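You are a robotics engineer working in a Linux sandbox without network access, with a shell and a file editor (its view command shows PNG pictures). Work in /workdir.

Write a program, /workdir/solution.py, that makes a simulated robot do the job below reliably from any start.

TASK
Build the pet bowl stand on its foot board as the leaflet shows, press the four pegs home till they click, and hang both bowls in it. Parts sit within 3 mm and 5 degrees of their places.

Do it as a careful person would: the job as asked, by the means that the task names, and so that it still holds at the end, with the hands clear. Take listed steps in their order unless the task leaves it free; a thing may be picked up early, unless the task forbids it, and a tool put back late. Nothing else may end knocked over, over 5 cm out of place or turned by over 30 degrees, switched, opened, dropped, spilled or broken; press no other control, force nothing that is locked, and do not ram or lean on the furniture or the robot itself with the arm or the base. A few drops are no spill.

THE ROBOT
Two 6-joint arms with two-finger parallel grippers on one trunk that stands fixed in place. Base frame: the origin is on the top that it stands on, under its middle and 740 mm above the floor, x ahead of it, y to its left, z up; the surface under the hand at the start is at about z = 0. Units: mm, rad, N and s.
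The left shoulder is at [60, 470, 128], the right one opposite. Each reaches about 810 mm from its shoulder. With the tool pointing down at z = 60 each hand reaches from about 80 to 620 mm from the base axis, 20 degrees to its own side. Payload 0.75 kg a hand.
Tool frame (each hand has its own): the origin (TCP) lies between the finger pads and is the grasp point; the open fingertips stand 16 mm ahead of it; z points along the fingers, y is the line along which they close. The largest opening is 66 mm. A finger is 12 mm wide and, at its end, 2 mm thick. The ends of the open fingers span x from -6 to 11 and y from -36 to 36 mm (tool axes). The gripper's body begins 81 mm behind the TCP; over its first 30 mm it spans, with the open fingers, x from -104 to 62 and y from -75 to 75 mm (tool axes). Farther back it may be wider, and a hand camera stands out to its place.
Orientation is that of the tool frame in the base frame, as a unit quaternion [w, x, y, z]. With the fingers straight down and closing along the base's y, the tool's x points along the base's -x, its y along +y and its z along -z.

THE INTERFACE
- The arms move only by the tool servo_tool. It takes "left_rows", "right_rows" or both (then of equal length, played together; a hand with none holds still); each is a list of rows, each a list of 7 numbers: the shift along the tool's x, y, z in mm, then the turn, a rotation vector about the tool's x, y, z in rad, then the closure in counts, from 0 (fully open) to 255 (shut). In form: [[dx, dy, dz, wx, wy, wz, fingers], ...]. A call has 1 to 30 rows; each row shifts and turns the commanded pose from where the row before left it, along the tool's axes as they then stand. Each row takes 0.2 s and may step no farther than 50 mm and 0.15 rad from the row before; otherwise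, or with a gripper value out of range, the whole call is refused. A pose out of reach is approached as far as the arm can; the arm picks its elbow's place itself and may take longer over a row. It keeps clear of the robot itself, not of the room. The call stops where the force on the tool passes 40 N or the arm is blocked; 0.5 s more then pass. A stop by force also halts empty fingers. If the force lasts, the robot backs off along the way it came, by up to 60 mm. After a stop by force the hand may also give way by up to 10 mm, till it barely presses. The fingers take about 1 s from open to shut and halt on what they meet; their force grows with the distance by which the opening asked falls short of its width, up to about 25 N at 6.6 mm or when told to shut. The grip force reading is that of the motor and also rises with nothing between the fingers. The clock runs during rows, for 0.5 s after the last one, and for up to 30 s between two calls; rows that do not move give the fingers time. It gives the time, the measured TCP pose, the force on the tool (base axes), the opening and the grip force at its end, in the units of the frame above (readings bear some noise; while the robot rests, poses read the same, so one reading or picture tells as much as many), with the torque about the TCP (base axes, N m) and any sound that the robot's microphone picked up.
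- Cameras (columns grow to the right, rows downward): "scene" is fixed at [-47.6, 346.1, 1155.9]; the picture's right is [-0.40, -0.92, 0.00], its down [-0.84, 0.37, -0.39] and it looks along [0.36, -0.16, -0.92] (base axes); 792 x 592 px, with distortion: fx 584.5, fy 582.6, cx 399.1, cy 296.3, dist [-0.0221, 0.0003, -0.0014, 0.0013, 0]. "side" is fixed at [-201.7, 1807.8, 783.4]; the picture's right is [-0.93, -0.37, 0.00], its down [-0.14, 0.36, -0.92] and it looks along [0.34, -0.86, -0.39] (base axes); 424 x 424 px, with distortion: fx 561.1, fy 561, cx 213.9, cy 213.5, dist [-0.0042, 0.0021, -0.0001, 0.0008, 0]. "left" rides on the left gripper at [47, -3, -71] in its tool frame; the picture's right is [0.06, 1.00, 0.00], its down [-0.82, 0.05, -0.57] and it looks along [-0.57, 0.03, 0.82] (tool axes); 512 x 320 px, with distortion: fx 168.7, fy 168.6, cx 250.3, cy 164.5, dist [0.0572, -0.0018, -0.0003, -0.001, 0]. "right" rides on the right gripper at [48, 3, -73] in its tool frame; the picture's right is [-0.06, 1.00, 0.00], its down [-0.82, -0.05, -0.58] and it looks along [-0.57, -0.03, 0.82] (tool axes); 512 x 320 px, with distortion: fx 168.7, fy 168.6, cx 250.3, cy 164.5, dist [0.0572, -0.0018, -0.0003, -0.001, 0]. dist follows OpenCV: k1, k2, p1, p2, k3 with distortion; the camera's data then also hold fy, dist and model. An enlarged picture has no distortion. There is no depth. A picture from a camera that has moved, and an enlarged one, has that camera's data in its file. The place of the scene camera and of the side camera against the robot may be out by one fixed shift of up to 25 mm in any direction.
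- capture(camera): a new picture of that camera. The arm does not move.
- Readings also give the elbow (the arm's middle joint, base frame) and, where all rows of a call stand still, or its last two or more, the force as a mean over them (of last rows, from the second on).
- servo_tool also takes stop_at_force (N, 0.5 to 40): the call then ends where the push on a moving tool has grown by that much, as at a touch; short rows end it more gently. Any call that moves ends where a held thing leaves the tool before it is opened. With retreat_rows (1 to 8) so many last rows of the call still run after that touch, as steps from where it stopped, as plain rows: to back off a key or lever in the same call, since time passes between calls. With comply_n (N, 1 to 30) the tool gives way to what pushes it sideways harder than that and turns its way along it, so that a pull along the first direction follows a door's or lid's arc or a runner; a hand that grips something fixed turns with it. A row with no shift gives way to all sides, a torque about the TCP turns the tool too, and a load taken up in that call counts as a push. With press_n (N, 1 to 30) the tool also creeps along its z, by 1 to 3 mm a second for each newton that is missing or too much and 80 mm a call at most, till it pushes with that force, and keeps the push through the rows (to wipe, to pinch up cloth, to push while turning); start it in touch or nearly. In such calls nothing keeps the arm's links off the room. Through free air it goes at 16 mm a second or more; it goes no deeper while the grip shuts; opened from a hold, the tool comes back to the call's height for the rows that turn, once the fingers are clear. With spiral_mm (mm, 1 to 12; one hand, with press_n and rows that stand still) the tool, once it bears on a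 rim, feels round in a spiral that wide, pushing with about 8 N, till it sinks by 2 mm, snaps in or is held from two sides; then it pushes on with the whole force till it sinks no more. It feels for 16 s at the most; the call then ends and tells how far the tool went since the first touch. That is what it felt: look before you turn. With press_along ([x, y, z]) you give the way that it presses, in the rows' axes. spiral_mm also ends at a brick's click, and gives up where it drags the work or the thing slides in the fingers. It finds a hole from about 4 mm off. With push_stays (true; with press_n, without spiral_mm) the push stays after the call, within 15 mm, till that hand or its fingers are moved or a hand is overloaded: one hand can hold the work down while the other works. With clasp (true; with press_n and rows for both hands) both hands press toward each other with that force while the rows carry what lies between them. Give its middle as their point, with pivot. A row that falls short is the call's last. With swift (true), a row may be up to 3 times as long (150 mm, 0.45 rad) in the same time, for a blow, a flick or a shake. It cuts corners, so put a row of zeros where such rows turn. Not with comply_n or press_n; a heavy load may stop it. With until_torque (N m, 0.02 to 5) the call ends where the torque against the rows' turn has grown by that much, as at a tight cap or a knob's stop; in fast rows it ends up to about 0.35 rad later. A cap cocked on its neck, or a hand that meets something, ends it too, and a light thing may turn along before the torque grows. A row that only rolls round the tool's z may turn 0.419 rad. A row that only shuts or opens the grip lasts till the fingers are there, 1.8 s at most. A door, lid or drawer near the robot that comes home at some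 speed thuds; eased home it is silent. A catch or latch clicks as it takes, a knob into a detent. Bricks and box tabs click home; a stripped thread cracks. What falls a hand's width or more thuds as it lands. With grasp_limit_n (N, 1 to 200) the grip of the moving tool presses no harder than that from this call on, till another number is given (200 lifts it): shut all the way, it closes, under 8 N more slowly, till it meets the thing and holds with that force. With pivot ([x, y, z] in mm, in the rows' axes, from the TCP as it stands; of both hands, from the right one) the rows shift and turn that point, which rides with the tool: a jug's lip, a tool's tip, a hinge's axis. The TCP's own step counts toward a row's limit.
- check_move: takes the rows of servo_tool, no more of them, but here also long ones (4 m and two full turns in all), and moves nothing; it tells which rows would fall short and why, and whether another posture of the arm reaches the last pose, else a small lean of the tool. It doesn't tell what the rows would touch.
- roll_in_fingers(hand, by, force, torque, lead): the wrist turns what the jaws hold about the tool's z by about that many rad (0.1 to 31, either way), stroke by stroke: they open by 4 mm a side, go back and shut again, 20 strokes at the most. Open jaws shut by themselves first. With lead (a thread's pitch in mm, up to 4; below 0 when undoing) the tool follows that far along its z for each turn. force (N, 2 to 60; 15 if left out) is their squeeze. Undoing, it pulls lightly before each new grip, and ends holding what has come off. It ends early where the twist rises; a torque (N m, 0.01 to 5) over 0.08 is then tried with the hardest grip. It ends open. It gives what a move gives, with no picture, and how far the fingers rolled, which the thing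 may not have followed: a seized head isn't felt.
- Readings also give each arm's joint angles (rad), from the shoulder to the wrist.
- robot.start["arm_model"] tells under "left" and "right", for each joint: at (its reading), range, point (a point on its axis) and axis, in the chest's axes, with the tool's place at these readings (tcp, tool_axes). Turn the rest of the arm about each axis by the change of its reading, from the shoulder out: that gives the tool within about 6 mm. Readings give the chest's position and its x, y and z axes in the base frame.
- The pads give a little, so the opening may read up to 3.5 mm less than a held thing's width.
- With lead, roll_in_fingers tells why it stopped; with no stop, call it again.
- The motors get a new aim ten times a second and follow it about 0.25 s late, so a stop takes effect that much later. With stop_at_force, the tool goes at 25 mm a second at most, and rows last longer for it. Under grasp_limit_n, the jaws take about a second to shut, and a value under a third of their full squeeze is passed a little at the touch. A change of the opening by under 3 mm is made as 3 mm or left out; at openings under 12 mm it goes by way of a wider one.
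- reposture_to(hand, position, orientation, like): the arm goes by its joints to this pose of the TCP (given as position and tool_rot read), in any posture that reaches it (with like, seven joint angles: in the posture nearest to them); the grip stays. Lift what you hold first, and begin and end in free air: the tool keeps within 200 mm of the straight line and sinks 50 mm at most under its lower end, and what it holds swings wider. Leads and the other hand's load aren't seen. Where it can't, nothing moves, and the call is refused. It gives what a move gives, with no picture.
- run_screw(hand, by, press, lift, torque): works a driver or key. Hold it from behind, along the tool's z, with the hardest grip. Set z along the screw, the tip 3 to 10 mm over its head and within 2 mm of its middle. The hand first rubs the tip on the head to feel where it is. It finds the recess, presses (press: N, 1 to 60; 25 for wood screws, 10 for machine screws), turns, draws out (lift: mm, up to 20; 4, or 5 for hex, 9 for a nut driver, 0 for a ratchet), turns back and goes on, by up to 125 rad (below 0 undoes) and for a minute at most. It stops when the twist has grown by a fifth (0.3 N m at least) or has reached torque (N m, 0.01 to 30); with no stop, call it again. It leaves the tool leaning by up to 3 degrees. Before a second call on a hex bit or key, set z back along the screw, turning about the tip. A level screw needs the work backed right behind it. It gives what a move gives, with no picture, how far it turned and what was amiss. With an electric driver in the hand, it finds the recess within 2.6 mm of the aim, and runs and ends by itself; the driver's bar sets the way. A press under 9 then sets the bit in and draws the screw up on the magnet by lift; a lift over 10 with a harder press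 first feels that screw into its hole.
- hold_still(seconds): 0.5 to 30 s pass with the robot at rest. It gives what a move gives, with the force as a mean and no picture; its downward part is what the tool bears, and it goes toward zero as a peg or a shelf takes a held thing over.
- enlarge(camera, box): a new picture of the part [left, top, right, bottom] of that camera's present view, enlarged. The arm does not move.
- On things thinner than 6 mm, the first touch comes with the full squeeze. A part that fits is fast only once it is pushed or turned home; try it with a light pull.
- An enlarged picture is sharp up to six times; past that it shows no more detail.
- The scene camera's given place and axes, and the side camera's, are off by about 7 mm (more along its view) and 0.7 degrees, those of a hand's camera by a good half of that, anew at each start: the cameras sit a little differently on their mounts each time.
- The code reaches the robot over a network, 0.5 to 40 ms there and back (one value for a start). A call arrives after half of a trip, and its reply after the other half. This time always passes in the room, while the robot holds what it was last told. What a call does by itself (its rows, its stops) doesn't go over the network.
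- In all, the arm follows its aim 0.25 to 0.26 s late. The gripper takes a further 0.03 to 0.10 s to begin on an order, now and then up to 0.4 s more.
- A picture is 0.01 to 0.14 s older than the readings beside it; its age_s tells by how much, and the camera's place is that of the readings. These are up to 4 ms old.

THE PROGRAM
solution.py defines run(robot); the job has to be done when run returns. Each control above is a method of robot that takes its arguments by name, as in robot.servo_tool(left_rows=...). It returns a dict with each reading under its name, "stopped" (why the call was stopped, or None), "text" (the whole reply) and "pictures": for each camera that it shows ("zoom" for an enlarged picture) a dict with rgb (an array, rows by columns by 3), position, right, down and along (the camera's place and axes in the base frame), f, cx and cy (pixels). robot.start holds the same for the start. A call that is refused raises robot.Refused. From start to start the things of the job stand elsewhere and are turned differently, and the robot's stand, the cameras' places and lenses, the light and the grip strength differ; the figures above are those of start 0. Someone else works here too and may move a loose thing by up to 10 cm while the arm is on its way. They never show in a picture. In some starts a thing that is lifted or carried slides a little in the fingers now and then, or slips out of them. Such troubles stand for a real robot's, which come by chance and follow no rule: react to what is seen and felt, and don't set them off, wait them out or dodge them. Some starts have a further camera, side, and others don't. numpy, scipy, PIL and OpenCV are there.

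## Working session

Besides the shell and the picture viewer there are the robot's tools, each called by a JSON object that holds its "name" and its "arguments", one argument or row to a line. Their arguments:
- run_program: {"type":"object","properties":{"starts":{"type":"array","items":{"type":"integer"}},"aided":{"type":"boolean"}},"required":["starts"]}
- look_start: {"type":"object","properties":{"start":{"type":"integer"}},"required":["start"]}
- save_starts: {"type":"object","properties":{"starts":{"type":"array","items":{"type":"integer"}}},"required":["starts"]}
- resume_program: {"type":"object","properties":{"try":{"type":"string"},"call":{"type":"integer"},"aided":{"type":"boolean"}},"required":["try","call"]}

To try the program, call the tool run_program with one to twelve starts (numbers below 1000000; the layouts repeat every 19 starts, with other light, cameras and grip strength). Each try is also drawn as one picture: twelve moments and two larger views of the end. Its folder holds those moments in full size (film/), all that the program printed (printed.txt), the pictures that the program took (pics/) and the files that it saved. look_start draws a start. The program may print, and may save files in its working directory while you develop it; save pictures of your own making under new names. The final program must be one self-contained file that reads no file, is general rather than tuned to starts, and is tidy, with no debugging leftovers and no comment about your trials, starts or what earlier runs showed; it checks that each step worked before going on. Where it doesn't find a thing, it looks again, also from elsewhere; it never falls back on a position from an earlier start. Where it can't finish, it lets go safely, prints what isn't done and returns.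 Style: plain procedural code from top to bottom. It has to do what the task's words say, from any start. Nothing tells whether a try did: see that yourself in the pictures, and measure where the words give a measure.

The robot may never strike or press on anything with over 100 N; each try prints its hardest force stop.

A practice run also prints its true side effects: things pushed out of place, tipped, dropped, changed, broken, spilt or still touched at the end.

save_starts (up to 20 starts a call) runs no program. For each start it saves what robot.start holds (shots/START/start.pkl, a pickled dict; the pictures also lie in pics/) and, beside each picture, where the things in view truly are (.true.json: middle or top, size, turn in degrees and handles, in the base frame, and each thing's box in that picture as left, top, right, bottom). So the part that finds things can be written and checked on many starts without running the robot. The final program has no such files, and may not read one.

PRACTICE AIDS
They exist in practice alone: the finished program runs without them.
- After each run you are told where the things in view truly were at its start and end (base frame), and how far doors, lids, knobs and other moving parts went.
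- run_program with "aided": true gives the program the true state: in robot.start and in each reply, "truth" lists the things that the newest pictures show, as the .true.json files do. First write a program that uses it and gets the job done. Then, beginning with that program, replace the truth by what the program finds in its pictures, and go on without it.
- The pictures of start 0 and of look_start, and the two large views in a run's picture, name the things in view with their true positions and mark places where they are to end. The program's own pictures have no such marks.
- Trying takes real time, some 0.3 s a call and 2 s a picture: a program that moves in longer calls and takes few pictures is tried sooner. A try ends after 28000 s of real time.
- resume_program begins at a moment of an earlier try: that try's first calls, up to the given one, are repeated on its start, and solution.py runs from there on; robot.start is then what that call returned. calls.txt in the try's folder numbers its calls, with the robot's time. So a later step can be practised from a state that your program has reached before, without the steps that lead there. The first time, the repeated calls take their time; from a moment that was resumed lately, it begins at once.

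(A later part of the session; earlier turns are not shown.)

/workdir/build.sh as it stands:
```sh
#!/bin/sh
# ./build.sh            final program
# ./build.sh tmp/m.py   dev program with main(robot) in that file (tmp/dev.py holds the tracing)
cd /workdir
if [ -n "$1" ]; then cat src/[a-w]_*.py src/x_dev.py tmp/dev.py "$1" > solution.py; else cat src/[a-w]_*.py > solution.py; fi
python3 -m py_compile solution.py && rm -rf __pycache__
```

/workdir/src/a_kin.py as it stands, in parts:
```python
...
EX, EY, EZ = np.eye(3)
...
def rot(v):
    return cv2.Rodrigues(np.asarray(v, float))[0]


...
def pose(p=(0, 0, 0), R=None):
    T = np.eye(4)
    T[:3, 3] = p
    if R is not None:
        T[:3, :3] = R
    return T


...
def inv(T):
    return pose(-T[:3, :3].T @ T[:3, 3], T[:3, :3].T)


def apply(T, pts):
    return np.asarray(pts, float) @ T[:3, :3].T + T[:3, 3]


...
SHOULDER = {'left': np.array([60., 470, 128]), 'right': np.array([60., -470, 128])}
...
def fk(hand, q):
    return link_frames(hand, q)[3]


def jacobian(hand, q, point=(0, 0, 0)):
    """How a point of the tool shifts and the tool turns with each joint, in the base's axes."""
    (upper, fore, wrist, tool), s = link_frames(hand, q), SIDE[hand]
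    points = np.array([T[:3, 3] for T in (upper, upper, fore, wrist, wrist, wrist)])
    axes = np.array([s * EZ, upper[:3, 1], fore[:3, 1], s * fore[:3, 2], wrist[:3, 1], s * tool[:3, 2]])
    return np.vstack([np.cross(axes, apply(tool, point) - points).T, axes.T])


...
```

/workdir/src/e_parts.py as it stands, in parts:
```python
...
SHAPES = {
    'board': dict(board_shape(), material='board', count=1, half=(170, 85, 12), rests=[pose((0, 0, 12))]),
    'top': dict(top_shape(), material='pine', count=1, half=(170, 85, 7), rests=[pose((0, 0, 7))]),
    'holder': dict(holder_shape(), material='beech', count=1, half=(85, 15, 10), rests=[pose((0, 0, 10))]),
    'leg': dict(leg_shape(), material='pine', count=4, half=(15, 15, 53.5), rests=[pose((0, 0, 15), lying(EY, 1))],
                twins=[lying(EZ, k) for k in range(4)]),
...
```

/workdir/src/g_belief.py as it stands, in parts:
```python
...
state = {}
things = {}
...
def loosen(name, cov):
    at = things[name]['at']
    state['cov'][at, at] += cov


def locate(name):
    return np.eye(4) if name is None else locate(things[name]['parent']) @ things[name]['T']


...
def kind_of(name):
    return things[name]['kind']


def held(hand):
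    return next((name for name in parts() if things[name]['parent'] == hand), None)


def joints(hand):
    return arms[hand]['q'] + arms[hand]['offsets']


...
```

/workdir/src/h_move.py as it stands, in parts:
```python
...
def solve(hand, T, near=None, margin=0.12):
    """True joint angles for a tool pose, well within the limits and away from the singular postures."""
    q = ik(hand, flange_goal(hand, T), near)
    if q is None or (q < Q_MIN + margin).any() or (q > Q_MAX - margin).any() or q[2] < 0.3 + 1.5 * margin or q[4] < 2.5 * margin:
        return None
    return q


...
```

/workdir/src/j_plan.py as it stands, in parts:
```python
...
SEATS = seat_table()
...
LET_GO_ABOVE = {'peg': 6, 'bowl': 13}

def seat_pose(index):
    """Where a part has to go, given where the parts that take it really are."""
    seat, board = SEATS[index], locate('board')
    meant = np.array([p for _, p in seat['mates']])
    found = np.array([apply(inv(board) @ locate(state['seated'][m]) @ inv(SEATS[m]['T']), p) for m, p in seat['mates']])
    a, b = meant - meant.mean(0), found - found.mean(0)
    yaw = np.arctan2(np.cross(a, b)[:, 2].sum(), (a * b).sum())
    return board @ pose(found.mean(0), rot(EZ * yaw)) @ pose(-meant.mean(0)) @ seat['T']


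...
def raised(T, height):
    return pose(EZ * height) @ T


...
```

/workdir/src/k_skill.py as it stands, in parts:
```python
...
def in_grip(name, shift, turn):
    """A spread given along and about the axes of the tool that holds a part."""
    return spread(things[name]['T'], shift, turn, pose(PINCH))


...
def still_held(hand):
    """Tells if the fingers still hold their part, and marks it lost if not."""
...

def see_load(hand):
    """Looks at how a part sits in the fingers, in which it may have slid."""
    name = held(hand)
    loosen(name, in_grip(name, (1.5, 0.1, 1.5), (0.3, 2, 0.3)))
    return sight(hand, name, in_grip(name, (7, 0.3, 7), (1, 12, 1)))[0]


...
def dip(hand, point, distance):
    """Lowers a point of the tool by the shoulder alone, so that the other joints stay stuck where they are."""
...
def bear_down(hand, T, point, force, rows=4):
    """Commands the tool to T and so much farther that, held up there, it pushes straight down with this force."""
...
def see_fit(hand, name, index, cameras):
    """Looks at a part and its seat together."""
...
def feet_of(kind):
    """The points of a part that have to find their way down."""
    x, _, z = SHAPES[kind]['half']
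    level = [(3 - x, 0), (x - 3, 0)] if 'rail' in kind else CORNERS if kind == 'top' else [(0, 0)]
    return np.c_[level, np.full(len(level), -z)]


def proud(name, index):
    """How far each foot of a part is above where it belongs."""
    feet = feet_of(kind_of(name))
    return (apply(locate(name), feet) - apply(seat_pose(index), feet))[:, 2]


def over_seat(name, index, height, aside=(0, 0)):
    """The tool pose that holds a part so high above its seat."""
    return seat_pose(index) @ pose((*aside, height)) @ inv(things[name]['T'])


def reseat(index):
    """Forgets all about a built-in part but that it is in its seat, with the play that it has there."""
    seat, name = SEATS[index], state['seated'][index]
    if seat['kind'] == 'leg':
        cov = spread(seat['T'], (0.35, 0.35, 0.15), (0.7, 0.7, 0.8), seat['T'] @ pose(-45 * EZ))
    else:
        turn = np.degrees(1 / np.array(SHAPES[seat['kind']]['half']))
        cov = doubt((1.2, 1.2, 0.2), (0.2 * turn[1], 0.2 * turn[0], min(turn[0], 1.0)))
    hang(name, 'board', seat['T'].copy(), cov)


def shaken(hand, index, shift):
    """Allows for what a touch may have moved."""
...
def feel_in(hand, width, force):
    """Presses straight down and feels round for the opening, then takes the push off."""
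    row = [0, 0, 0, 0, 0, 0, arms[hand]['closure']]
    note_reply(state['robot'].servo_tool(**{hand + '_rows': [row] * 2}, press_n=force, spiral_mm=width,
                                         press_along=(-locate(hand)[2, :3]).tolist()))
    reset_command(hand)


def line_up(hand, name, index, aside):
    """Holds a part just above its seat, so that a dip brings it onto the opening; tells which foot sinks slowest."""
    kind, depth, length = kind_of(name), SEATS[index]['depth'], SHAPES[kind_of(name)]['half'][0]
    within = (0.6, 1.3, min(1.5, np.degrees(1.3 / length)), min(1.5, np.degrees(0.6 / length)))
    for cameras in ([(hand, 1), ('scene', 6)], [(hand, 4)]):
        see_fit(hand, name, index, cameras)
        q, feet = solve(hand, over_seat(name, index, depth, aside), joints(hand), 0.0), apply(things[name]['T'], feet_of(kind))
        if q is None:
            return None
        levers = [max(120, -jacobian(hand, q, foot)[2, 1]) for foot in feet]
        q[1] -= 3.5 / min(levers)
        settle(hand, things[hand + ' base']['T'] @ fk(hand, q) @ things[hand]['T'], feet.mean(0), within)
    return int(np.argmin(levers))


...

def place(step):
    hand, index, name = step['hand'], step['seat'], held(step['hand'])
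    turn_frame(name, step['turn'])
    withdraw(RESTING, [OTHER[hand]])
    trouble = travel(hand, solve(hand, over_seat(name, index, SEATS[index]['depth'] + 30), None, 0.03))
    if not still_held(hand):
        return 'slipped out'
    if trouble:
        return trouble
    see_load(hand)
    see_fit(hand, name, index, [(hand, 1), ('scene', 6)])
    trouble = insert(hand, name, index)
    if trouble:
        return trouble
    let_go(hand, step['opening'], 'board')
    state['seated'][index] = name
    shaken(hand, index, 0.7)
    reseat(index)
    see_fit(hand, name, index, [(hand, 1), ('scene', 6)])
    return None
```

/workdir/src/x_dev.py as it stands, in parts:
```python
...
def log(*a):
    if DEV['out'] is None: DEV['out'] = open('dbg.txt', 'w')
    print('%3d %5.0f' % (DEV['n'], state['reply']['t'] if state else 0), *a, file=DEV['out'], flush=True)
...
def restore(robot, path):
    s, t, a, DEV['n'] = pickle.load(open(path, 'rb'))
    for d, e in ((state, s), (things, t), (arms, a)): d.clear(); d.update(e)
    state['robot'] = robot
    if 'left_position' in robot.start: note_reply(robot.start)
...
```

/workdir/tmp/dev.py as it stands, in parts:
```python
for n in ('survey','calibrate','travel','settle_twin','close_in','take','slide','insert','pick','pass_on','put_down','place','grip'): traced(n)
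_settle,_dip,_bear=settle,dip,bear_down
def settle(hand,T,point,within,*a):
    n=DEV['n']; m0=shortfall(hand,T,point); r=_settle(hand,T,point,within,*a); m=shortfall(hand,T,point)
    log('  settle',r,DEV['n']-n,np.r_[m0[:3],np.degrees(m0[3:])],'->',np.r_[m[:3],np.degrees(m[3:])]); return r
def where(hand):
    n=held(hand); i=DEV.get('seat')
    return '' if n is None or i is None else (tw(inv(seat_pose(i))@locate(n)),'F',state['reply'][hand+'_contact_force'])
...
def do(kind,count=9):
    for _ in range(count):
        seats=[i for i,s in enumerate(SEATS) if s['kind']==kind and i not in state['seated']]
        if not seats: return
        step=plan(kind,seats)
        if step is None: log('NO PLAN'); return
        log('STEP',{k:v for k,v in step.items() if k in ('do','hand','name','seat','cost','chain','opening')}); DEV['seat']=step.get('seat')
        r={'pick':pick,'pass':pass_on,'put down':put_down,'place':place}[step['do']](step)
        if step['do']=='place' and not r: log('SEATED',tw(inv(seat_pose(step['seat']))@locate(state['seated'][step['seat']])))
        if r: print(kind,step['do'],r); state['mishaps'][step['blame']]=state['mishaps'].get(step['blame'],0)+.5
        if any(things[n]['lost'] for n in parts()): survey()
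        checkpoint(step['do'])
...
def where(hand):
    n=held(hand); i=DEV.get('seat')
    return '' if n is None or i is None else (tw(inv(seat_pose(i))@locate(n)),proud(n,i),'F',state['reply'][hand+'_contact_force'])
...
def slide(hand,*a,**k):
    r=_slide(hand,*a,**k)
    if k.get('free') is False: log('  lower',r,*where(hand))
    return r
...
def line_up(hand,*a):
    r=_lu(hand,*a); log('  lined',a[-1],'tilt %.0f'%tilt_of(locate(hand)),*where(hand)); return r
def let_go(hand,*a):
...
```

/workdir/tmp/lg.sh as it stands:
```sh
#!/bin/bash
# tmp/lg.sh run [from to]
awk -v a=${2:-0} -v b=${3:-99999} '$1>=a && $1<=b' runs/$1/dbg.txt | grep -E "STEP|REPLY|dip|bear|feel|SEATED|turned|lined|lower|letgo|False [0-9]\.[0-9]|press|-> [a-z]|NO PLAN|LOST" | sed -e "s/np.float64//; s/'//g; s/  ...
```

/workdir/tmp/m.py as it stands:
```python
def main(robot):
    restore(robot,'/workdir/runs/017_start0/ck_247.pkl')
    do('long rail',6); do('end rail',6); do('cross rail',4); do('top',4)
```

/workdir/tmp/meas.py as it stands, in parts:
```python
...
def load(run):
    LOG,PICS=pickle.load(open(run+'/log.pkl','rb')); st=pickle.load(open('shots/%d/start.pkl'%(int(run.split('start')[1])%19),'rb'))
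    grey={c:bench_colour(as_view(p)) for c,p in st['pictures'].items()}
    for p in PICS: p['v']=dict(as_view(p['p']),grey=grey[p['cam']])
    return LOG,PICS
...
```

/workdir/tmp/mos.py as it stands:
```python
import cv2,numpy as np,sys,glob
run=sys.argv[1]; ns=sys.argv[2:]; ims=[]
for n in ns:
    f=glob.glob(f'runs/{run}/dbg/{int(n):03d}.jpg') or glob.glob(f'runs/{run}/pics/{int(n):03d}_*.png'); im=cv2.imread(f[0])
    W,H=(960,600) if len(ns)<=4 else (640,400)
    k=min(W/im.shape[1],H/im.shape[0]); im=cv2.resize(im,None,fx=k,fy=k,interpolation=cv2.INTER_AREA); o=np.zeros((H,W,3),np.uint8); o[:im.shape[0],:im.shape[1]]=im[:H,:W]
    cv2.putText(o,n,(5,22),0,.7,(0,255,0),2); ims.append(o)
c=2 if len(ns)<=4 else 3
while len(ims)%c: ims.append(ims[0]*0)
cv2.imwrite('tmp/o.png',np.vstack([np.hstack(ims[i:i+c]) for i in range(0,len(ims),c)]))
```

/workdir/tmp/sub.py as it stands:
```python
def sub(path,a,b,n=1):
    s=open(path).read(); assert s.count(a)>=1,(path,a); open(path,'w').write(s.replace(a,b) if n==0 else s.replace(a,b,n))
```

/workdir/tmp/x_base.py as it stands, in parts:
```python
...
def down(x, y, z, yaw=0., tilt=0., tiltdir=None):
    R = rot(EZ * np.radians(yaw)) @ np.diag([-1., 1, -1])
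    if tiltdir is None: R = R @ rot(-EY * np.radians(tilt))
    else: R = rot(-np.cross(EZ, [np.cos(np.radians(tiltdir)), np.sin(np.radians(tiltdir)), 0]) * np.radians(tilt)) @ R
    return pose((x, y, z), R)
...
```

View /workdir/tmp/o.png

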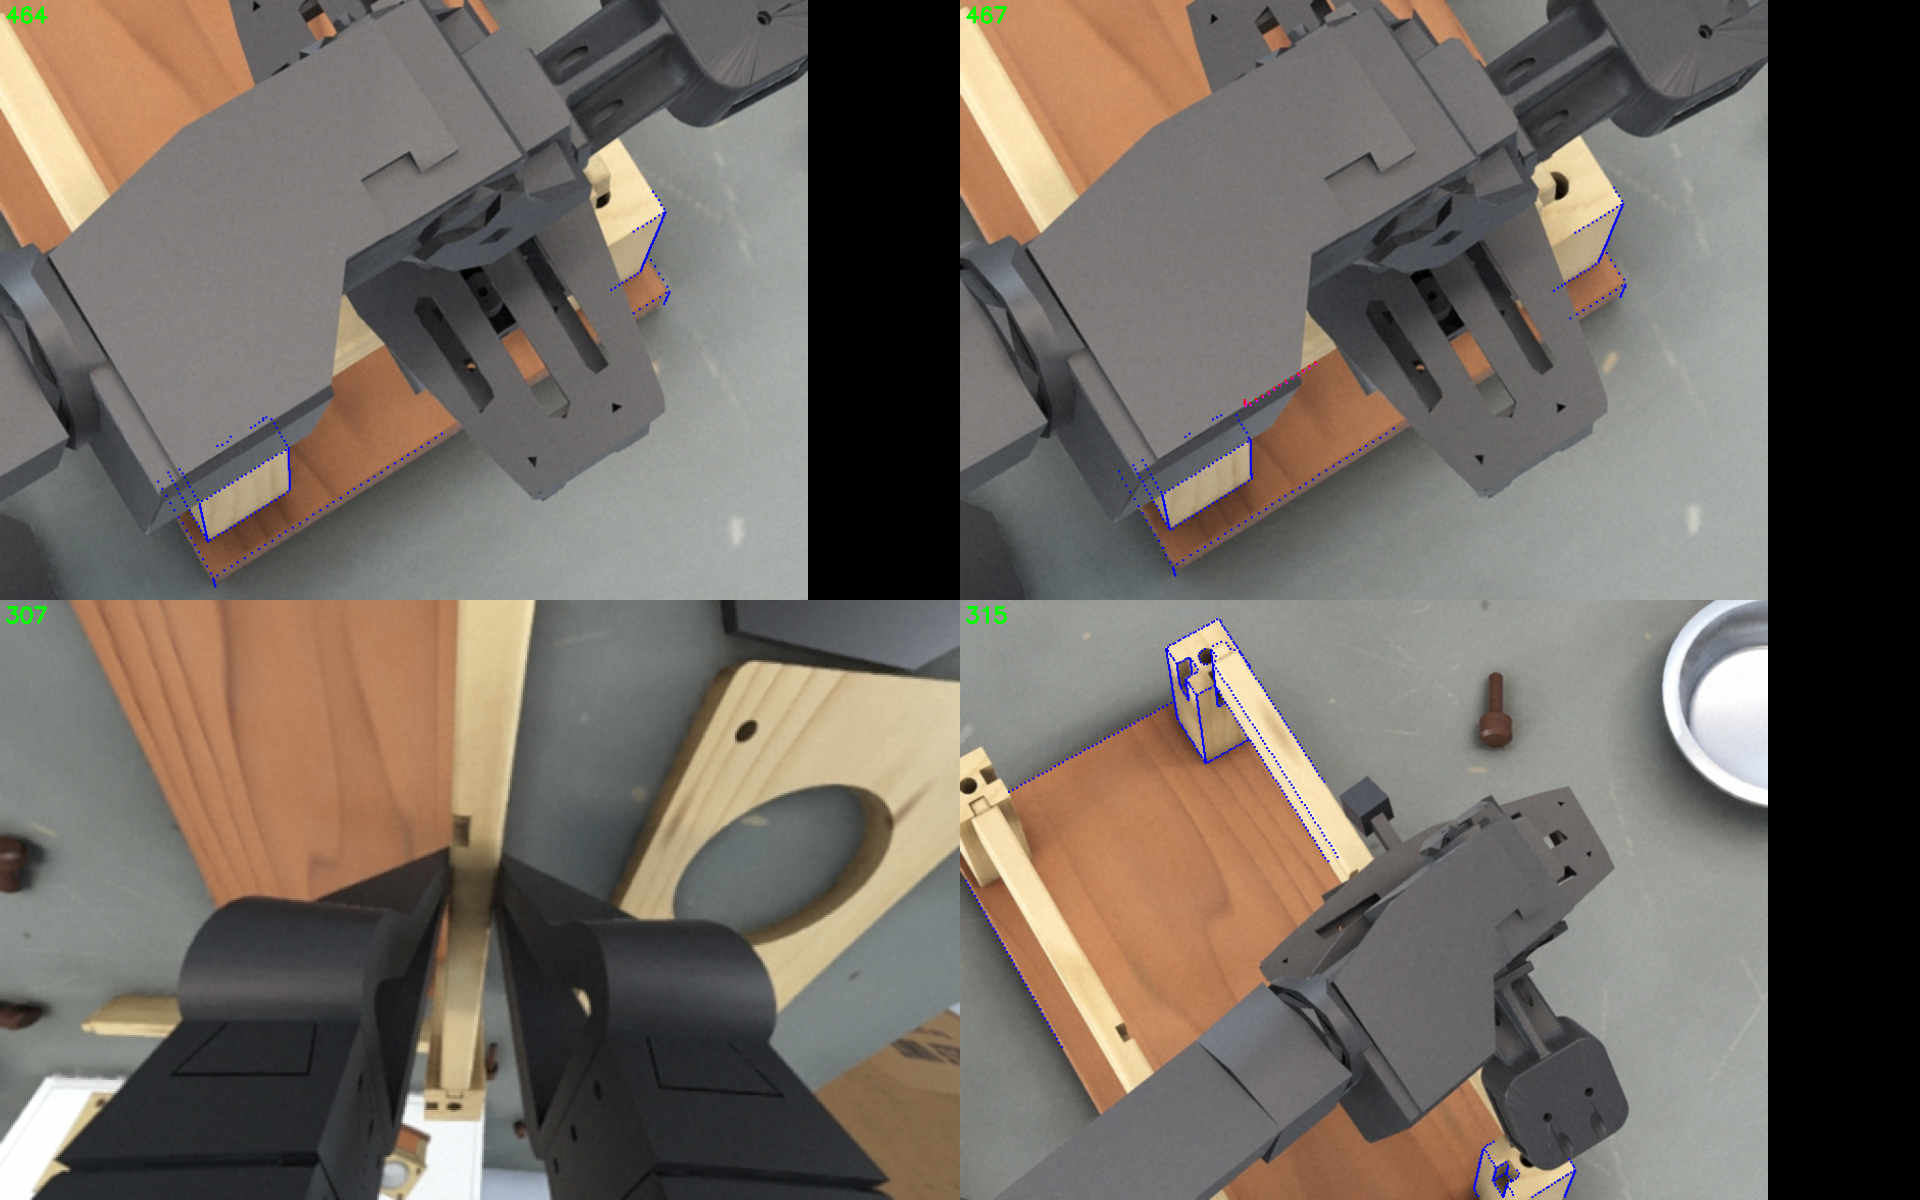

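```bash
cd /workdir && cat tmp/sub.py && python3 - <<'E'
import sys; sys.path.insert(0,'tmp')
from sub import sub
p='src/j_plan.py'
sub(p,'''def seat_pose(index):
    """Where a part has to go, given where the parts that take it really are."""''','''def seat_pose(index, foot=None):
    """Where a part has to go, given where the parts that take it (or just the one under a foot) really are."""''')
sub(p,'''    return board @ pose(found.mean(0), rot(EZ * yaw)) @ pose(-meant.mean(0)) @ seat['T']''',
'''    used = slice(None) if foot is None else [np.linalg.norm(meant - apply(seat['T'], foot), axis=1).argmin()]
    return board @ pose(found[used].mean(0), rot(EZ * yaw)) @ pose(-meant[used].mean(0)) @ seat['T']''')
p='src/k_skill.py'
sub(p,'''def see_load(hand):
    """Looks at how a part sits in the fingers, in which it may have slid."""
    name = held(hand)
    loosen(name, in_grip(name, (1.5, 0.1, 1.5), (0.3, 2, 0.3)))''','''def see_load(hand, slid=1.5, swung=2.0):
    """Looks at how a part sits in the fingers, in which it may have slid and swung."""
    name = held(hand)
    loosen(name, in_grip(name, (slid, 0.1, slid), (0.3, swung, 0.3)))''')
s=open(p).read()
a=s.index('def over_seat('); b=s.index('def reseat(')
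s=s[:a]+'''def over_seat(name, index, height, aside=(0, 0), foot=None, rise=0.0):
    """The tool pose that holds a part so high above its seat; or one foot of a rail, with the other end higher by rise."""
    lean = np.eye(4) if foot is None else pose(foot, rot(EY * rise / (2 * foot[0]))) @ pose(-foot)
    return seat_pose(index, foot) @ pose((*aside, height)) @ lean @ inv(things[name]['T'])


'''+s[b:]
a=s.index('def line_up('); b=s.index('def place(')
s=s[:a]+'''def line_up(hand, name, index, goal, foot):
    """Holds a foot of a part just above where goal() puts it, so that a dip brings it there; tells if it could."""
    length = SHAPES[kind_of(name)]['half'][0]
    within = (0.6, 1.3, min(1.5, np.degrees(1.5 / length)), min(1.5, np.degrees(1.0 / length)))
    for cameras in ([(hand, 1), ('scene', 6)], [(hand, 4)]):
        see_fit(hand, name, index, cameras)
        q, point = solve(hand, goal(), joints(hand), 0.0), apply(things[name]['T'], foot)
        if q is None:
            return False
        q[1] -= 3.5 / max(120, -jacobian(hand, q, point)[2, 1])
        settle(hand, things[hand + ' base']['T'] @ fk(hand, q) @ things[hand]['T'], point, within)
    return True


def feet_out(hand, name, index):
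    """After a move down, which feet have not gone in: they are still high, or have swung up in the fingers."""
    before = proud(name, index)
    see_load(hand, 0.6, 3.5)
    swing = proud(name, index) - before
    return (proud(name, index) > SEATS[index]['depth'] - 2.6) | ((swing - swing.mean() > 1.5) & (before > SEATS[index]['depth'] / 2))


def lower(hand, name, index, height):
    """Lets a part down in its seat, step by step, till it is at a height or sinks no more; tells which feet are out."""
    stalls, out = 0, np.zeros(len(proud(name, index)), bool)
    while stalls < 3 and not out.any() and proud(name, index).max() > height + 1.0:
        before = proud(name, index).mean()
        if slide(hand, over_seat(name, index, max(height - 1.5 - stalls, before - 9)), 0.1, free=False):
            break
        pushes = state['reply'][hand + '_contact_force'][2] > 12
        out = feet_out(hand, name, index)
        stalls += (proud(name, index).mean() > before - 1) + 2 * pushes
    return out


def insert(hand, name, index):
    """From above its seat, lines a part up and lowers it in; tells what went wrong, if anything."""
    kind, depth, height = kind_of(name), SEATS[index]['depth'], LET_GO_ABOVE.get(kind_of(name), 0)
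    rng, foot = np.random.default_rng(len(state['mishaps'])), feet_of(kind)[0]
    for attempt in range(6):
        aside = rng.normal(0, 0.5, 2) * (attempt > 0)
        trouble = slide(hand, over_seat(name, index, depth + 6, aside), 0.15, free=not attempt)
        if not still_held(hand):
            return 'slipped out'
        if trouble or not line_up(hand, name, index, lambda: over_seat(name, index, depth, aside), foot):
            return trouble or 'out of reach'
        point = apply(things[name]['T'], foot)
        for _ in range(2):
            if proud(name, index)[0] > depth - 2.8:
                dip(hand, point, proud(name, index)[0] - depth + 4.5)
        if feet_out(hand, name, index)[0]:
            feel_in(hand, 5, 6)
            if not still_held(hand):
                return 'slipped out'
            shaken(hand, index, 2)
            see_load(hand)
            see_fit(hand, name, index, [(hand, 1), ('scene', 6)])
        if proud(name, index)[0] < depth - 2.6:
            lower(hand, name, index, height)
            for force in (8, 16) * (kind == 'leg'):
                if proud(name, index)[0] > 1.2:
                    bear_down(hand, over_seat(name, index, 0), point, force)
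            if proud(name, index)[0] < height + 2.2:
                return None
        shaken(hand, index, 0.5)
    return 'does not go in'


def insert_rail(hand, name, index):
    """Puts a rail into its two slots aslant, one end after the other, each with its shoulder held clear."""
    depth, feet = SEATS[index]['depth'], feet_of(kind_of(name))
    farther = np.argmax(np.linalg.norm(apply(seat_pose(index), feet) - SHOULDER[hand], axis=1))
    out, misses = np.ones(2, bool), [0, 0]
    for _ in range(12):
        end = farther if out.all() else out.argmax()
        aside = -np.sign(feet[end, 0]) * depth / 13, (0, 1.4, -1.4, 2.8, -2.8, 0.7, -0.7)[misses[end] % 7]
        goal = lambda height=depth: over_seat(name, index, height, aside, feet[end], 10 if out.all() else -10)
        trouble = slide(hand, goal(depth + 4), 0.15, free=False)
        if not still_held(hand):
            return 'slipped out'
        if trouble or not line_up(hand, name, index, goal, feet[end]):
            return trouble or 'out of reach'
        for _ in range(2):
            if proud(name, index)[end] > depth - 3.5:
                dip(hand, apply(things[name]['T'], feet[end]), proud(name, index)[end] - depth + 5)
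        out = feet_out(hand, name, index)
        misses[end] += out[end]
        if not out.any():
            out = lower(hand, name, index, 0)
            if proud(name, index).max() < 4:
                return None
            out |= not out.any()
        if out[end]:
            shaken(hand, index, 0.3)
    return 'does not go in'


def lay_on(hand, name, index):
    """Lines a part up just above where it is to rest, and lets it down."""
    height, feet = LET_GO_ABOVE.get(kind_of(name), 0), feet_of(kind_of(name))
    trouble = slide(hand, over_seat(name, index, max(height, SEATS[index]['depth']) + 6), 0.15)
    if not still_held(hand):
        return 'slipped out'
    if trouble or not line_up(hand, name, index, lambda: over_seat(name, index, height), feet.mean(0)):
        return trouble or 'out of reach'
    for _ in range(2):
        if proud(name, index).mean() > height + 0.5:
            dip(hand, apply(things[name]['T'], feet.mean(0)), proud(name, index).mean() - height + 1)
    return None


'''+s[b:]
s=s.replace('''    trouble = insert(hand, name, index)
    if trouble:
        return trouble
''','''    kind = kind_of(name)
    trouble = (insert_rail if 'rail' in kind else insert if kind in ('leg', 'peg') else lay_on)(hand, name, index)
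    if trouble:
        if held(hand):
            slide(hand, raised(locate(hand), SEATS[index]['depth'] + 25 - proud(name, index).min()), 0.15, free=False)
            shaken(hand, index, 1)
        return trouble
''')
open(p,'w').write(s)
p='tmp/dev.py'
sub(p,"'insert','pick'","'insert','insert_rail','lay_on','pick'")
sub(p,"log('  lined',a[-1],'tilt","log('  lined',a[-1][0].round(),'tilt")
sub(p,"        if not seats: return\n","        if not seats: return True\n")
open(p,'a').write('''_fo=feet_out
def feet_out(hand,*a):
    r=_fo(hand,*a); log('  lower out',r,*where(hand)); return r
''')
open('tmp/m.py','w').write('''def main(robot):
    restore(robot,CK[min(CK,key=lambda k:abs(k-robot.start['t']))])
    do('long rail',9) and do('end rail',9) and do('cross rail',5) and do('top',4)
import glob
CK={pickle.load(open(f,'rb'))[0]['reply']['t']:f for f in ['/workdir/runs/017_start0/ck_247.pkl','/workdir/runs/017_start9/ck_268.pkl','/workdir/runs/017_start2/ck_254.pkl','/workdir/runs/017_start7/ck_273.pkl']}
''')
E
./build.sh tmp/m.py; python3 -c "
import pickle
for f in ['017_start0/ck_247','017_start9/ck_268','017_start2/ck_254','017_start7/ck_273']: print(pickle.load(open('runs/'+f+'.pkl','rb'))[0]['reply']['t'])"
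```

```text
def sub(path,a,b,n=1):
    s=open(path).read(); assert s.count(a)>=1,(path,a); open(path,'w').write(s.replace(a,b) if n==0 else s.replace(a,b,n))
307.6
333.5
324.4
388.9
```

{"name": "resume_program", "arguments": {
  "try": "017_start0",
  "call": 247
}}

```text
start 0: the program ran to its end; ended at 976 s after 693 calls; force stops 3, the hardest at 56 N; side effects: stand cross is still touched; picture: runs/020_start0/film.png
truly, at the start (base frame, mm): foot board middle [242.0, 259.0, 12.0], turned 8.0 degrees; stand leg middle [148.0, -167.0, 15.0], turned -148.0 degrees; stand leg middle [264.0, -237.0, 15.0], turned 175.0 degrees; stand leg middle [366.0, -225.0, 15.0], turned 175.0 degrees; stand leg middle [451.0, -144.0, 15.0], turned -173.0 degrees; long rail middle [468.0, 215.0, 14.0], turned -88.0 degrees; end rail middle [192.0, 694.0, 14.0], turned -135.0 degrees; long rail middle [505.0, 205.0, 14.0], turned -90.0 degrees; end rail middle [616.0, 666.0, 14.0], turned -11.0 degrees; narrow cross rail middle [574.0, -297.0, 10.0], turned -122.0 degrees; two-hole stand top middle [334.0, 531.0, 7.0], turned 4.0 degrees; steel pet bowl middle [285.0, -64.0, 20.0], turned 17.0 degrees; steel pet bowl middle [557.0, -112.0, 20.0], turned -99.0 degrees; dark peg middle [626.0, 483.0, 7.0], turned 62.0 degrees; dark peg middle [351.0, 69.0, 7.0], turned 24.0 degrees; dark peg middle [489.0, 5.0, 7.0], turned -50.0 degrees
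truly, at the end (base frame, mm): foot board middle [242.0, 259.0, 12.0], turned 7.0 degrees; stand leg middle [395.0, 213.0, 61.0], turned 97.0 degrees; stand leg middle [5.0, 307.0, 15.0], turned -131.0 degrees; stand leg middle [378.0, 343.0, 61.0], turned -172.0 degrees; stand leg middle [107.0, 175.0, 61.0], turned 7.0 degrees; long rail middle [235.0, 325.0, 69.0], turned -172.0 degrees; end rail middle [97.0, 239.0, 68.0], turned 99.0 degrees; long rail middle [251.0, 194.0, 100.0], turned 7.0 degrees; end rail middle [386.0, 278.0, 100.0], turned -83.0 degrees; narrow cross rail middle [266.0, 3.0, 290.0], turned 90.0 degrees; two-hole stand top middle [334.0, 531.0, 7.0], turned 4.0 degrees; steel pet bowl middle [285.0, -64.0, 20.0], turned 17.0 degrees; steel pet bowl middle [557.0, -112.0, 20.0], turned -99.0 degrees; dark peg middle [626.0, 483.0, 7.0], turned 62.0 degrees; dark peg middle [351.0, 69.0, 7.0], turned 24.0 degrees; dark peg middle [489.0, 5.0, 7.0], turned -50.0 degrees
long rail place does not go in
cross rail place out of reach
cpu 45 wall 638
```

```bash
cd /workdir && tmp/lg.sh 020_start0 247 700 | grep -v " obs " | cut -c1-140 | head -150
```

```text
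247 308 STEP {do: pick, hand: left, name: long rail 2, opening: 25, cost: (0.88952180172143), chain: [(left, 4)]}
257 321 STEP {do: place, hand: left, seat: 6, opening: 41.0, cost: (0.00033354165567096633), chain: [(left, 152)]}
262 327 lower None [ 1.6 -0.3 37. 0.2 -2.5 -0.1] [31.2 42.8] F [0.0, -1.0, 2.2]
271 333 lined -133.0 tilt 2 [ 1.1 -0.1 36.3 1. -2. 0.1] [31.6 41. ] F [4.9, -2.9, 1.5]
272 335 dip 8.6 None [ 1.6 -0.6 29.4 -0.1 -3.2 0. ] [21.9 37. ] F [-0.7, -1.3, 2.1]
273 335 lower out [False True] [ 1.5 -0.7 29.5 -0.2 -3.1 0. ] [22.3 36.8] F [-0.7, -1.3, 2.1]
274 336 lower None [-2.9 0.7 26.1 0.1 -2.2 -0. ] [21. 31.1] F [-0.1, -0.8, 4.2]
282 341 lined 133.0 tilt 2 [-2.3 0.1 27.2 0.9 -1.1 0. ] [24.7 29.6] F [3.7, -3.6, 3.6]
283 343 dip 6.6 None [-1.9 -0.3 17.7 -0.6 -2.9 -0.1] [10.8 24.5] F [-1.1, -0.5, 12.1]
284 344 dip 1.5 None [-2. -0.3 17.7 -0.5 -2.9 -0.1] [10.9 24.5] F [-3.5, 2.8, 12.3]
285 344 lower out [ True False] [-1.5 -0.2 14.9 -0.7 5.9 -0.1] [28.7 1.3] F [-3.5, 2.8, 12.3]
286 346 lower None [ 2.9 0.5 27.6 0.1 2.1 -0.3] [32.4 22.8] F [-4.8, 2.3, -4.6]
290 348 lined -133.0 tilt 7 [ 2.3 0.5 28. -0. 2.3 -0.1] [33.3 22.7] F [1.3, -1.2, 0.5]
291 349 dip 10.3 None [ 1.6 -0.2 21. -1. 1. -0.1] [23.2 18.8] F [-1.6, 0.2, 1.9]
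292 349 lower out [False False] [ 1.8 -0.2 20.8 -1.1 1.2 -0.1] [23.5 18. ] F [-1.6, 0.2, 1.9]
293 351 lower None [-0.3 0.6 11.7 0.2 -0.1 -0.1] [11.4 12. ] F [-0.4, 0.4, 3.0]
294 351 lower out [False False] [-0.4 0.5 12.3 0.1 0.8 -0.2] [14.1 10.4] F [-0.4, 0.4, 3.0]
295 353 lower None [-0.1 0.2 2.9 0.2 -0.2 -0.1] [2.5 3.2] F [-0.7, -0.5, 6.5]
296 353 lower out [False False] [-0.9 -0.1 2.7 -0. 4.4 -0.4] [12.8 -7.5] F [-0.7, -0.5, 6.5]
297 355 lower None [-1. 0.1 3. 0.5 0.6 -0.4] [4.5 1.5] F [-6.9, 5.4, 10.0]
298 355 lower out [False False] [-1.3 -0. 2.3 0.2 4.8 -0.5] [13.4 -8.8] F [-6.9, 5.4, 10.0]
299 357 lower None [-1.7 0.1 3.2 0.5 1.2 -0.2] [6.1 0.3] F [-8.4, 6.5, 15.5]
300 357 lower out [False False] [-0.7 0.2 2.2 0.5 0.9 -0.2] [4.4 0.1] F [-8.4, 6.5, 15.5]
301 360 lower None [ 2. 0.6 37.4 0.2 -2.1 0.4] [32.5 42.4] F [-1.2, -0.6, -5.4]
307 363 lined -133.0 tilt 20 [ 2. -0.2 34.2 -0. -1.4 -0.2] [30.9 37.4] F [-6.4, 1.8, -2.1]
308 364 dip 7.9 None [ 1.6 -0.1 29.2 -0.7 -2.5 -0.2] [23.5 35. ] F [-5.9, 2.7, -1.9]
309 364 lower out [False True] [ 1.8 -0.1 28.7 -0.6 -3.9 -0.1] [19.6 37.8] F [-5.9, 2.7, -1.9]
310 366 lower None [-2.7 -0.6 26.7 -0. -2.1 -0.2] [21.9 31.5] F [6.3, -3.9, -0.4]
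318 371 lined 133.0 tilt 17 [-3. 0.4 29.2 0.8 -0.8 0. ] [27.4 31. ] F [-4.1, 2.0, -4.2]
319 373 dip 8.0 None [-2.6 0. 13.7 -1.4 -4.3 -0.2] [ 3.7 23.8] F [-6.1, 2.4, -0.4]
320 373 lower out [False False] [-3.2 0.1 13.3 -1.4 -3.8 0. ] [ 4.5 22.1] F [-6.1, 2.4, -0.4]
321 375 lower None [-1.3 0.5 8.1 0.3 0.6 0.4] [9.5 6.5] F [5.8, -2.2, 10.0]
322 375 lower out [False True] [ 6.1 0.6 8.2 1. -8.1 0.7] [-10.3 27.2] F [5.8, -2.2, 10.0]
323 378 lower None [ 0.9 0.1 25.7 -0.1 -2.9 0.1] [19. 32.5] F [-2.2, -0.9, -6.8]
336 388 lined 133.0 tilt 9 [ 0.4 0.1 28.7 0.8 -1.2 0. ] [25.9 31.6] F [-3.3, -0.2, -0.6]
337 389 dip 8.6 None [ 0.9 0.1 12.1 -1.7 -4.6 -0.1] [ 1.5 22.8] F [-8.4, 1.3, 0.2]
338 389 lower out [False False] [ 0.2 0.2 9. -1.7 5.8 -0.2] [22.6 -4.4] F [-8.4, 1.3, 0.2]
339 392 lower None [ 0.5 0.7 0.7 0.1 0.1 -0.2] [1. 0.4] F [-10.7, 1.1, -1.8]
340 392 lower out [False False] [ 0.2 0.7 -3.6 0.1 5.8 -0.2] [ 9.9 -17.1] F [-10.7, 1.1, -1.8]
341 394 lower None [ 0.7 0.3 -0.3 0.2 0.3 -0.1] [ 0.5 -1. ] F [-9.9, 1.2, -1.7]
342 394 lower out [False False] [ 0.6 0.3 -3.8 0.1 4.2 -0.1] [ 6. -13.6] F [-9.9, 1.2, -1.7]
343 396 lower None [ 0. 1.1 -0.5 0.2 -0.2 -0.1] [-1. 0.] F [-12.0, 2.9, -1.6]
344 396 lower out [False False] [-1.2 1.1 -4.1 0. 4.6 0.1] [ 6.5 -14.7] F [-12.0, 2.9, -1.6]
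345 399 lower None [ 0.1 1.1 -2.8 0.1 0.3 0. ] [-2. -3.6] F [-10.0, 1.1, -1.0]
346 399 lower out [False False] [-0.1 1.1 -5.2 0. 4.8 -0. ] [ 5.9 -16.3] F [-10.0, 1.1, -1.0]
347 401 lower None [-0. 0.9 -2.4 0. -0. -0.1] [-2.5 -2.3] F [-10.5, 2.0, -1.2]
348 401 lower out [False False] [ 0.3 0.7 -5.1 -0.3 4.2 -0.2] [ 4.7 -14.8] F [-10.5, 2.0, -1.2]
349 404 lower None [-0.7 0.1 36.5 -0.2 -1.6 0.3] [32.7 40.3] F [-3.7, 1.5, -4.1]
357 409 lined -133.0 tilt 42 [ 1.6 0.2 34.6 0.1 -1.3 0.2] [31.7 37.6] F [1.3, -0.4, 2.2]
358 410 dip 8.7 None [ 2.3 -0.4 28.4 -0.8 -2.7 0. ] [22.1 34.8] F [-1.9, 0.8, 1.3]
359 410 lower out [False True] [ 2.7 -0.4 29. -0.8 -5.3 -0. ] [16.7 41.3] F [-1.9, 0.8, 1.3]
360 412 lower None [-4. -1.3 26.2 -0.4 -2. -0.2] [21.7 30.8] F [3.6, -1.0, -2.8]
373 422 lined 133.0 tilt 39 [-2.9 -0.8 28.7 0.5 -1. 0.1] [26.4 30.9] F [5.2, -1.7, 0.9]
374 423 dip 7.9 None [-2.1 -1.1 10.2 -1.5 -5.5 0.3] [-2.6 23.1] F [-0.6, -0.5, 3.5]
375 423 lower out [False False] [-2.6 -1.3 5.6 -1.5 3.9 0.4] [14.7 -3.4] F [-0.6, -0.5, 3.5]
376 426 lower None [-1.5 -0. 0.4 0.2 0.5 0.2] [ 1.6 -0.8] F [-3.1, 0.1, 6.2]
377 426 lower out [False False] [-2.1 -0.1 -3. 0.1 7.9 0.7] [ 15.3 -21.1] F [-3.1, 0.1, 6.2]
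378 429 lower None [-1.8 1. 10.2 0.3 2. 0.7] [14.8 5.7] F [-14.3, 6.1, 24.6]
379 429 lower out [ True False] [-2.9 0.8 9.8 0.1 6.8 1.2] [25.7 -5.9] F [-14.3, 6.1, 24.6]
380 431 lower None [ 2.3 0.7 26.3 -0.2 2.6 0.2] [32.4 20.3] F [-6.5, 2.4, -1.6]
385 433 lined -133.0 tilt 57 [ 3.3 -0.9 25.1 -0.2 3. -0.3] [32.1 18.2] F [2.6, -1.0, -0.6]
386 435 dip 9.1 None [ 3.6 -1.1 19.7 -0.9 1.4 -0.3] [23. 16.5] F [0.5, -0.3, 2.3]
387 435 lower out [False False] [ 3.5 -1.2 19.3 -0.9 1.5 -0.3] [22.8 15.8] F [0.5, -0.3, 2.3]
388 436 lower None [-0.3 0.9 10.3 0.1 0.1 0.2] [10.6 10. ] F [-6.7, 2.4, 1.2]
389 436 lower out [False False] [-0.8 0.9 10.3 -0.1 1.7 0.3] [14.2 6.3] F [-6.7, 2.4, 1.2]
390 438 lower None [-0.2 -0.5 2. -0.3 0.4 0.1] [2.9 1.1] F [-0.1, -1.7, 7.2]
391 438 lower out [False False] [-0.5 -0.1 1.9 -0.3 0.6 0.2] [3.3 0.4] F [-0.1, -1.7, 7.2]
392 439 lower None [-0.3 0.2 2.5 -0.4 0.5 0.2] [3.6 1.3] F [-1.1, 1.8, 13.1]
393 439 lower out [False False] [-0.8 0.3 2. -0.5 1.2 0.4] [ 4.8 -0.7] F [-1.1, 1.8, 13.1]
394 441 lower None [ 1.1 0.6 36.6 -0.3 -1.7 0.1] [32.6 40.6] F [-1.0, 0.5, -5.7]
406 450 lined -133.0 tilt 62 [ 1.1 -0.2 35.8 0.2 -1.4 0.1] [32.5 39.1] F [6.0, -2.1, -0.2]
407 452 dip 9.5 None [ 0.8 -0.2 29.5 -0.3 -3.1 0.2] [22.4 36.6] F [-0.7, 0.2, 1.9]
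408 452 lower out [False True] [ 1.1 -0.1 29.2 -0.5 -4.6 0.2] [18.7 39.8] F [-0.7, 0.2, 1.9]
409 453 lower None [-3.7 -0.8 27.1 -0.4 -1.5 -0.2] [23.5 30.7] F [-0.7, 0.8, -4.0]
420 461 lined 133.0 tilt 60 [-3.4 0.4 29.4 1.5 -1.3 0.5] [26.3 32.4] F [2.4, -4.5, 15.6]
421 461 REPLY servo_tool [stopped in row 3 (left hand): the force on the tool passed its limit at 49 N (the readings are from after the stop
421 463 dip 9.4 stopped in row 3 (left hand): the force on the tool passed its limit at 49 N (the readings are from after the stop); the com
422 463 REPLY servo_tool [stopped in row 3 (left hand): the force on the tool passed its limit at 56 N (the readings are from after the stop
422 464 dip 13.9 stopped in row 3 (left hand): the force on the tool passed its limit at 56 N (the readings are from after the stop); the co
423 464 lower out [False True] [-3.7 2.2 33. 2.4 -3.4 0.8] [25.2 40.9] F [3.3, -0.7, 7.3]
424 465 lower None [-2.9 0.4 27.3 -0. -0.8 -0.2] [25.5 29. ] F [7.4, -2.0, 8.0]
437 475 lined 133.0 tilt 59 [-2.4 1.6 29.9 1.1 -0.2 -0.3] [29.6 30.3] F [-1.2, 0.3, 0.2]
438 477 dip 7.3 None [-3.1 2.5 29.5 0.8 -1.9 0.2] [25.1 33.9] F [-10.9, 4.5, 36.5]
439 477 REPLY servo_tool [stopped in row 2 (left hand): the force on the tool passed its limit at 48 N (the readings are from after the stop
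439 478 dip 10.9 stopped in row 2 (left hand): the force on the tool passed its limit at 48 N (the readings are from after the stop); the co
440 478 lower out [False True] [-3.4 3.4 30.6 0.6 -2.4 0.5] [25.1 36. ] F [1.5, 0.4, 6.5]
440 478 insert_rail left long rail 2 6 -> does not go in cpu 10.3
441 480 lower None [-2.6 2.2 58.4 0.7 -2. 0.3] [53.7 63.1] F [-0.5, -0.1, -4.9]
441 480 place . -> does not go in cpu 10.9
441 480 STEP {do: pass, hand: left, cost: (2.3087275747620595), chain: [(left, 152), (right, 38), (left, 0)]}
456 502 STEP {do: put down, hand: right, opening: 41.0, cost: (0.8806279213289115), chain: [(right, 152), (left, 0)]}
460 511 dip 4.6 None
460 511 letgo
464 515 STEP {do: pick, hand: left, name: long rail 2, opening: 42, cost: (0.00012780093002132025), chain: [(left, 4)]}
476 533 STEP {do: place, hand: left, seat: 5, opening: 41.2, cost: (0.0012593785116085982), chain: [(left, 152)]}
481 538 lower None [-2.1 0.6 37.3 0.1 2.1 -0. ] [42.3 32.3] F [0.5, -2.2, 3.5]
489 543 lined 133.0 tilt 2 [-1.4 -0.4 35.7 -0.5 1.9 0. ] [40. 31.4] F [-4.4, 5.8, -2.5]
490 544 dip 8.4 None [-0.9 -1.4 29.6 0.5 2. 0.1] [34.3 24.9] F [-3.3, 5.5, -1.8]
491 546 dip 1.9 None [-1. -1.7 29.1 0.6 2. 0.2] [33.9 24.3] F [-2.0, 3.8, 1.4]
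492 546 lower out [ True True] [-2.6 -3.1 29.8 0.7 0.4 0.3] [30.7 29. ] F [-2.0, 3.8, 1.4]
493 547 lower None [-2.7 1.3 37. -0.2 2.1 0.2] [41.9 32.2] F [-0.8, 0.3, -5.8]
503 554 lined 133.0 tilt 4 [-2.6 0.9 35.8 -0.4 2.2 0.2] [40.8 30.8] F [4.1, -6.8, 1.0]
504 556 dip 7.8 None [-3.9 1.6 28.6 0.5 2.8 0.3] [35.1 22.1] F [-0.5, 1.6, 1.3]
505 556 lower out [ True False] [-5.4 0.3 28.5 0.7 2.8 0.2] [35.2 22. ] F [-0.5, 1.6, 1.3]
506 557 lower None [ 2.9 1.3 26.5 0.2 2.1 0.1] [31.4 21.5] F [-1.5, 0.3, 2.5]
518 566 lined -133.0 tilt 4 [ 2.2 0.3 26.3 -1. 2. -0.1] [31. 21.7] F [-4.6, 5.3, -3.0]
519 568 dip 8.0 None [ 2.9 -0.6 19.7 0. 2.5 0. ] [25.5 14. ] F [-3.0, 5.5, -1.1]
520 569 dip 2.5 None [ 3.2 -0.9 18.9 0.1 2.5 0. ] [24.8 13. ] F [-2.3, 4.1, 1.1]
521 569 lower out [ True False] [ 1.8 -2.3 18.7 0.2 4. -0.1] [28. 9.6] F [-2.3, 4.1, 1.1]
522 570 lower None [ 2.3 1.2 26.3 0.2 2. -0.1] [30.9 21.6] F [3.6, -5.2, -0.1]
530 576 lined -133.0 tilt 2 [ 2.2 2.1 26.8 -0.9 2.2 0.3] [31.8 21.8] F [2.1, -5.0, -1.5]
531 577 dip 8.8 None [ 2.3 3.2 16. 0.8 2.9 0.6] [22.8 9.2] F [-1.2, 0.5, 1.8]
532 577 lower out [False False] [ 0.8 0.6 17.1 1. 0.4 0.2] [18.1 16.2] F [-1.2, 0.5, 1.8]
533 579 lower None [-0.8 -1. 11. -0.1 0. -0.1] [11.1 11. ] F [2.4, -2.2, 3.6]
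534 579 lower out [False False] [-2.1 -1.8 11.1 -0. 0.2 -0.3] [11.5 10.7] F [2.4, -2.2, 3.6]
535 580 lower None [ 0.7 0.1 1.1 0.1 -0.3 0.3] [0.5 1.8] F [1.7, -0.5, 4.1]
536 580 lower out [False False] [-1.5 -0.6 1.6 -0. 3.2 0. ] [ 9.1 -5.9] F [1.7, -0.5, 4.1]
537 582 lower None [-0.4 -0. 1.4 -0.2 0.1 -0.2] [1.7 1.1] F [3.6, -5.1, 3.6]
538 582 lower out [False False] [-1.7 -1.1 1.3 -0.4 3.6 -0.4] [ 9.6 -6.9] F [3.6, -5.1, 3.6]
539 584 lower None [-0.8 -0.5 2. -0.4 -0.3 -0.1] [1.2 2.8] F [1.8, -1.7, 12.5]
540 584 lower out [False False] [-1.7 -1.3 1.5 -0.5 3.8 -0.5] [10.4 -7.3] F [1.8, -1.7, 12.5]
541 587 lower None [-2.6 0.7 37.2 0.2 2.2 0.1] [42.4 32.2] F [1.4, -0.4, -4.2]
554 597 lined 133.0 tilt 6 [-1.3 -0.5 35.2 -0.4 1.8 0.2] [39.4 31. ] F [-3.5, 6.7, -4.0]
555 598 dip 8.0 None [-1. -0.6 30.1 0.5 2.1 0.5] [35. 25.2] F [-2.6, 5.7, 2.9]
556 599 dip 2.2 None [-0.7 -0.7 30.1 0.4 2.1 0.5] [35. 25.2] F [-3.1, 4.4, 3.5]
557 599 lower out [ True True] [-1. -1.9 29.1 0.7 -0.8 1.4] [27.3 31. ] F [-3.1, 4.4, 3.5]
558 601 lower None [-2.8 -2.1 37.3 0. 2.2 0.1] [42.4 32.2] F [-1.2, -0.6, -5.8]
567 607 lined 133.0 tilt 3 [-2.3 -0.2 35.8 -0.3 2.2 -0.1] [40.9 30.7] F [3.4, -7.1, 0.0]
568 608 dip 7.7 None [-2.7 1.4 27.1 1.2 2.8 -0. ] [33.6 20.7] F [-1.8, 3.1, -1.0]
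569 608 lower out [ True False] [-4.3 -0.1 27.4 1.4 3.1 0.1] [34.8 20.1] F [-1.8, 3.1, -1.0]
570 610 lower None [ 2.7 2.1 27.8 0.2 2.1 -0. ] [32.7 22.9] F [2.5, -6.7, 1.5]
577 614 lined -133.0 tilt 3 [ 2.7 1.2 28.3 -0.6 1.7 -0. ] [32.3 24.3] F [-3.5, 6.1, -4.5]
578 616 dip 9.3 None [ 2.5 0.7 16.8 1.1 2.6 0.1] [22.7 10.8] F [-3.8, 6.4, -2.7]
579 616 lower out [False False] [ 0.9 -0.6 16.6 1.3 2.5 0.1] [22.4 10.8] F [-3.8, 6.4, -2.7]
580 617 lower None [0.3 0.1 7.2 0.1 0.1 0.2] [7.5 6.9] F [3.7, -7.2, -0.3]
581 617 lower out [False False] [-1.6 -0.7 7. 0.1 1.7 0.1] [11.1 3. ] F [3.7, -7.2, -0.3]
582 619 lower None [ 0.5 -0.4 1. 0.2 -0. -0. ] [0.9 1. ] F [0.3, -1.1, 15.4]
583 619 lower out [False False] [-1. -1.3 1.1 0.3 0.7 -0.2] [ 2.8 -0.7] F [0.3, -1.1, 15.4]
584 621 lower None [ 0.6 0. 1.1 -0.5 -0.5 -0.2] [-0.2 2.3] F [1.1, -2.3, 12.6]
585 621 lower out [False False] [-1.3 -1.3 1.4 -0.4 1.6 -0.2] [ 5.2 -2.3] F [1.1, -2.3, 12.6]
586 623 lower None [-2.7 -1.8 35.7 0.1 2.5 0.2] [41.6 30. ] F [0.2, 1.0, -5.8]
595 629 lined 133.0 tilt 7 [-2.5 -1.4 35.8 -0.5 2. -0.1] [40.5 31.1] F [3.7, -6.9, -0.1]
596 630 dip 8.1 None [-3.4 -0.5 29.1 0.9 2.4 -0.4] [34.6 23.6] F [-2.1, 4.7, 3.5]
597 630 lower out [ True True] [-4.5 -2.3 29.5 1.1 -0.8 -0.1] [27.7 31.3] F [-2.1, 4.7, 3.5]
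598 632 lower None [-2.1 2.3 38.5 -0.1 2.4 0.2] [43.9 33. ] F [0.5, -1.6, -3.8]
607 638 lined 133.0 tilt 4 [-2.1 2.8 37.1 -0.4 1.9 -0.2] [41.5 32.7] F [4.8, -5.7, 0.9]
608 640 dip 9.7 None [-2.2 2.5 27.5 1. 2.2 -0.4] [32.8 22.4] F [-0.3, 0.8, 2.3]
609 640 lower out [ True False] [-3.8 1. 27.6 1.1 2.3 -0.3] [32.9 22.3] F [-0.3, 0.8, 2.3]
610 641 lower None [ 1.5 1.1 26. -0.1 2.5 -0.1] [31.7 20.2] F [3.6, -6.4, 0.8]
619 647 lined -133.0 tilt 4 [ 3.5 2.3 26.5 -0.6 2. 0.4] [31.1 21.9] F [1.7, -5.1, -2.5]
```

```bash
cd /workdir && python3 tmp/mos.py 020_start0 273 285 292 296 298 338 340 342 536
```

```text
(no output)
```

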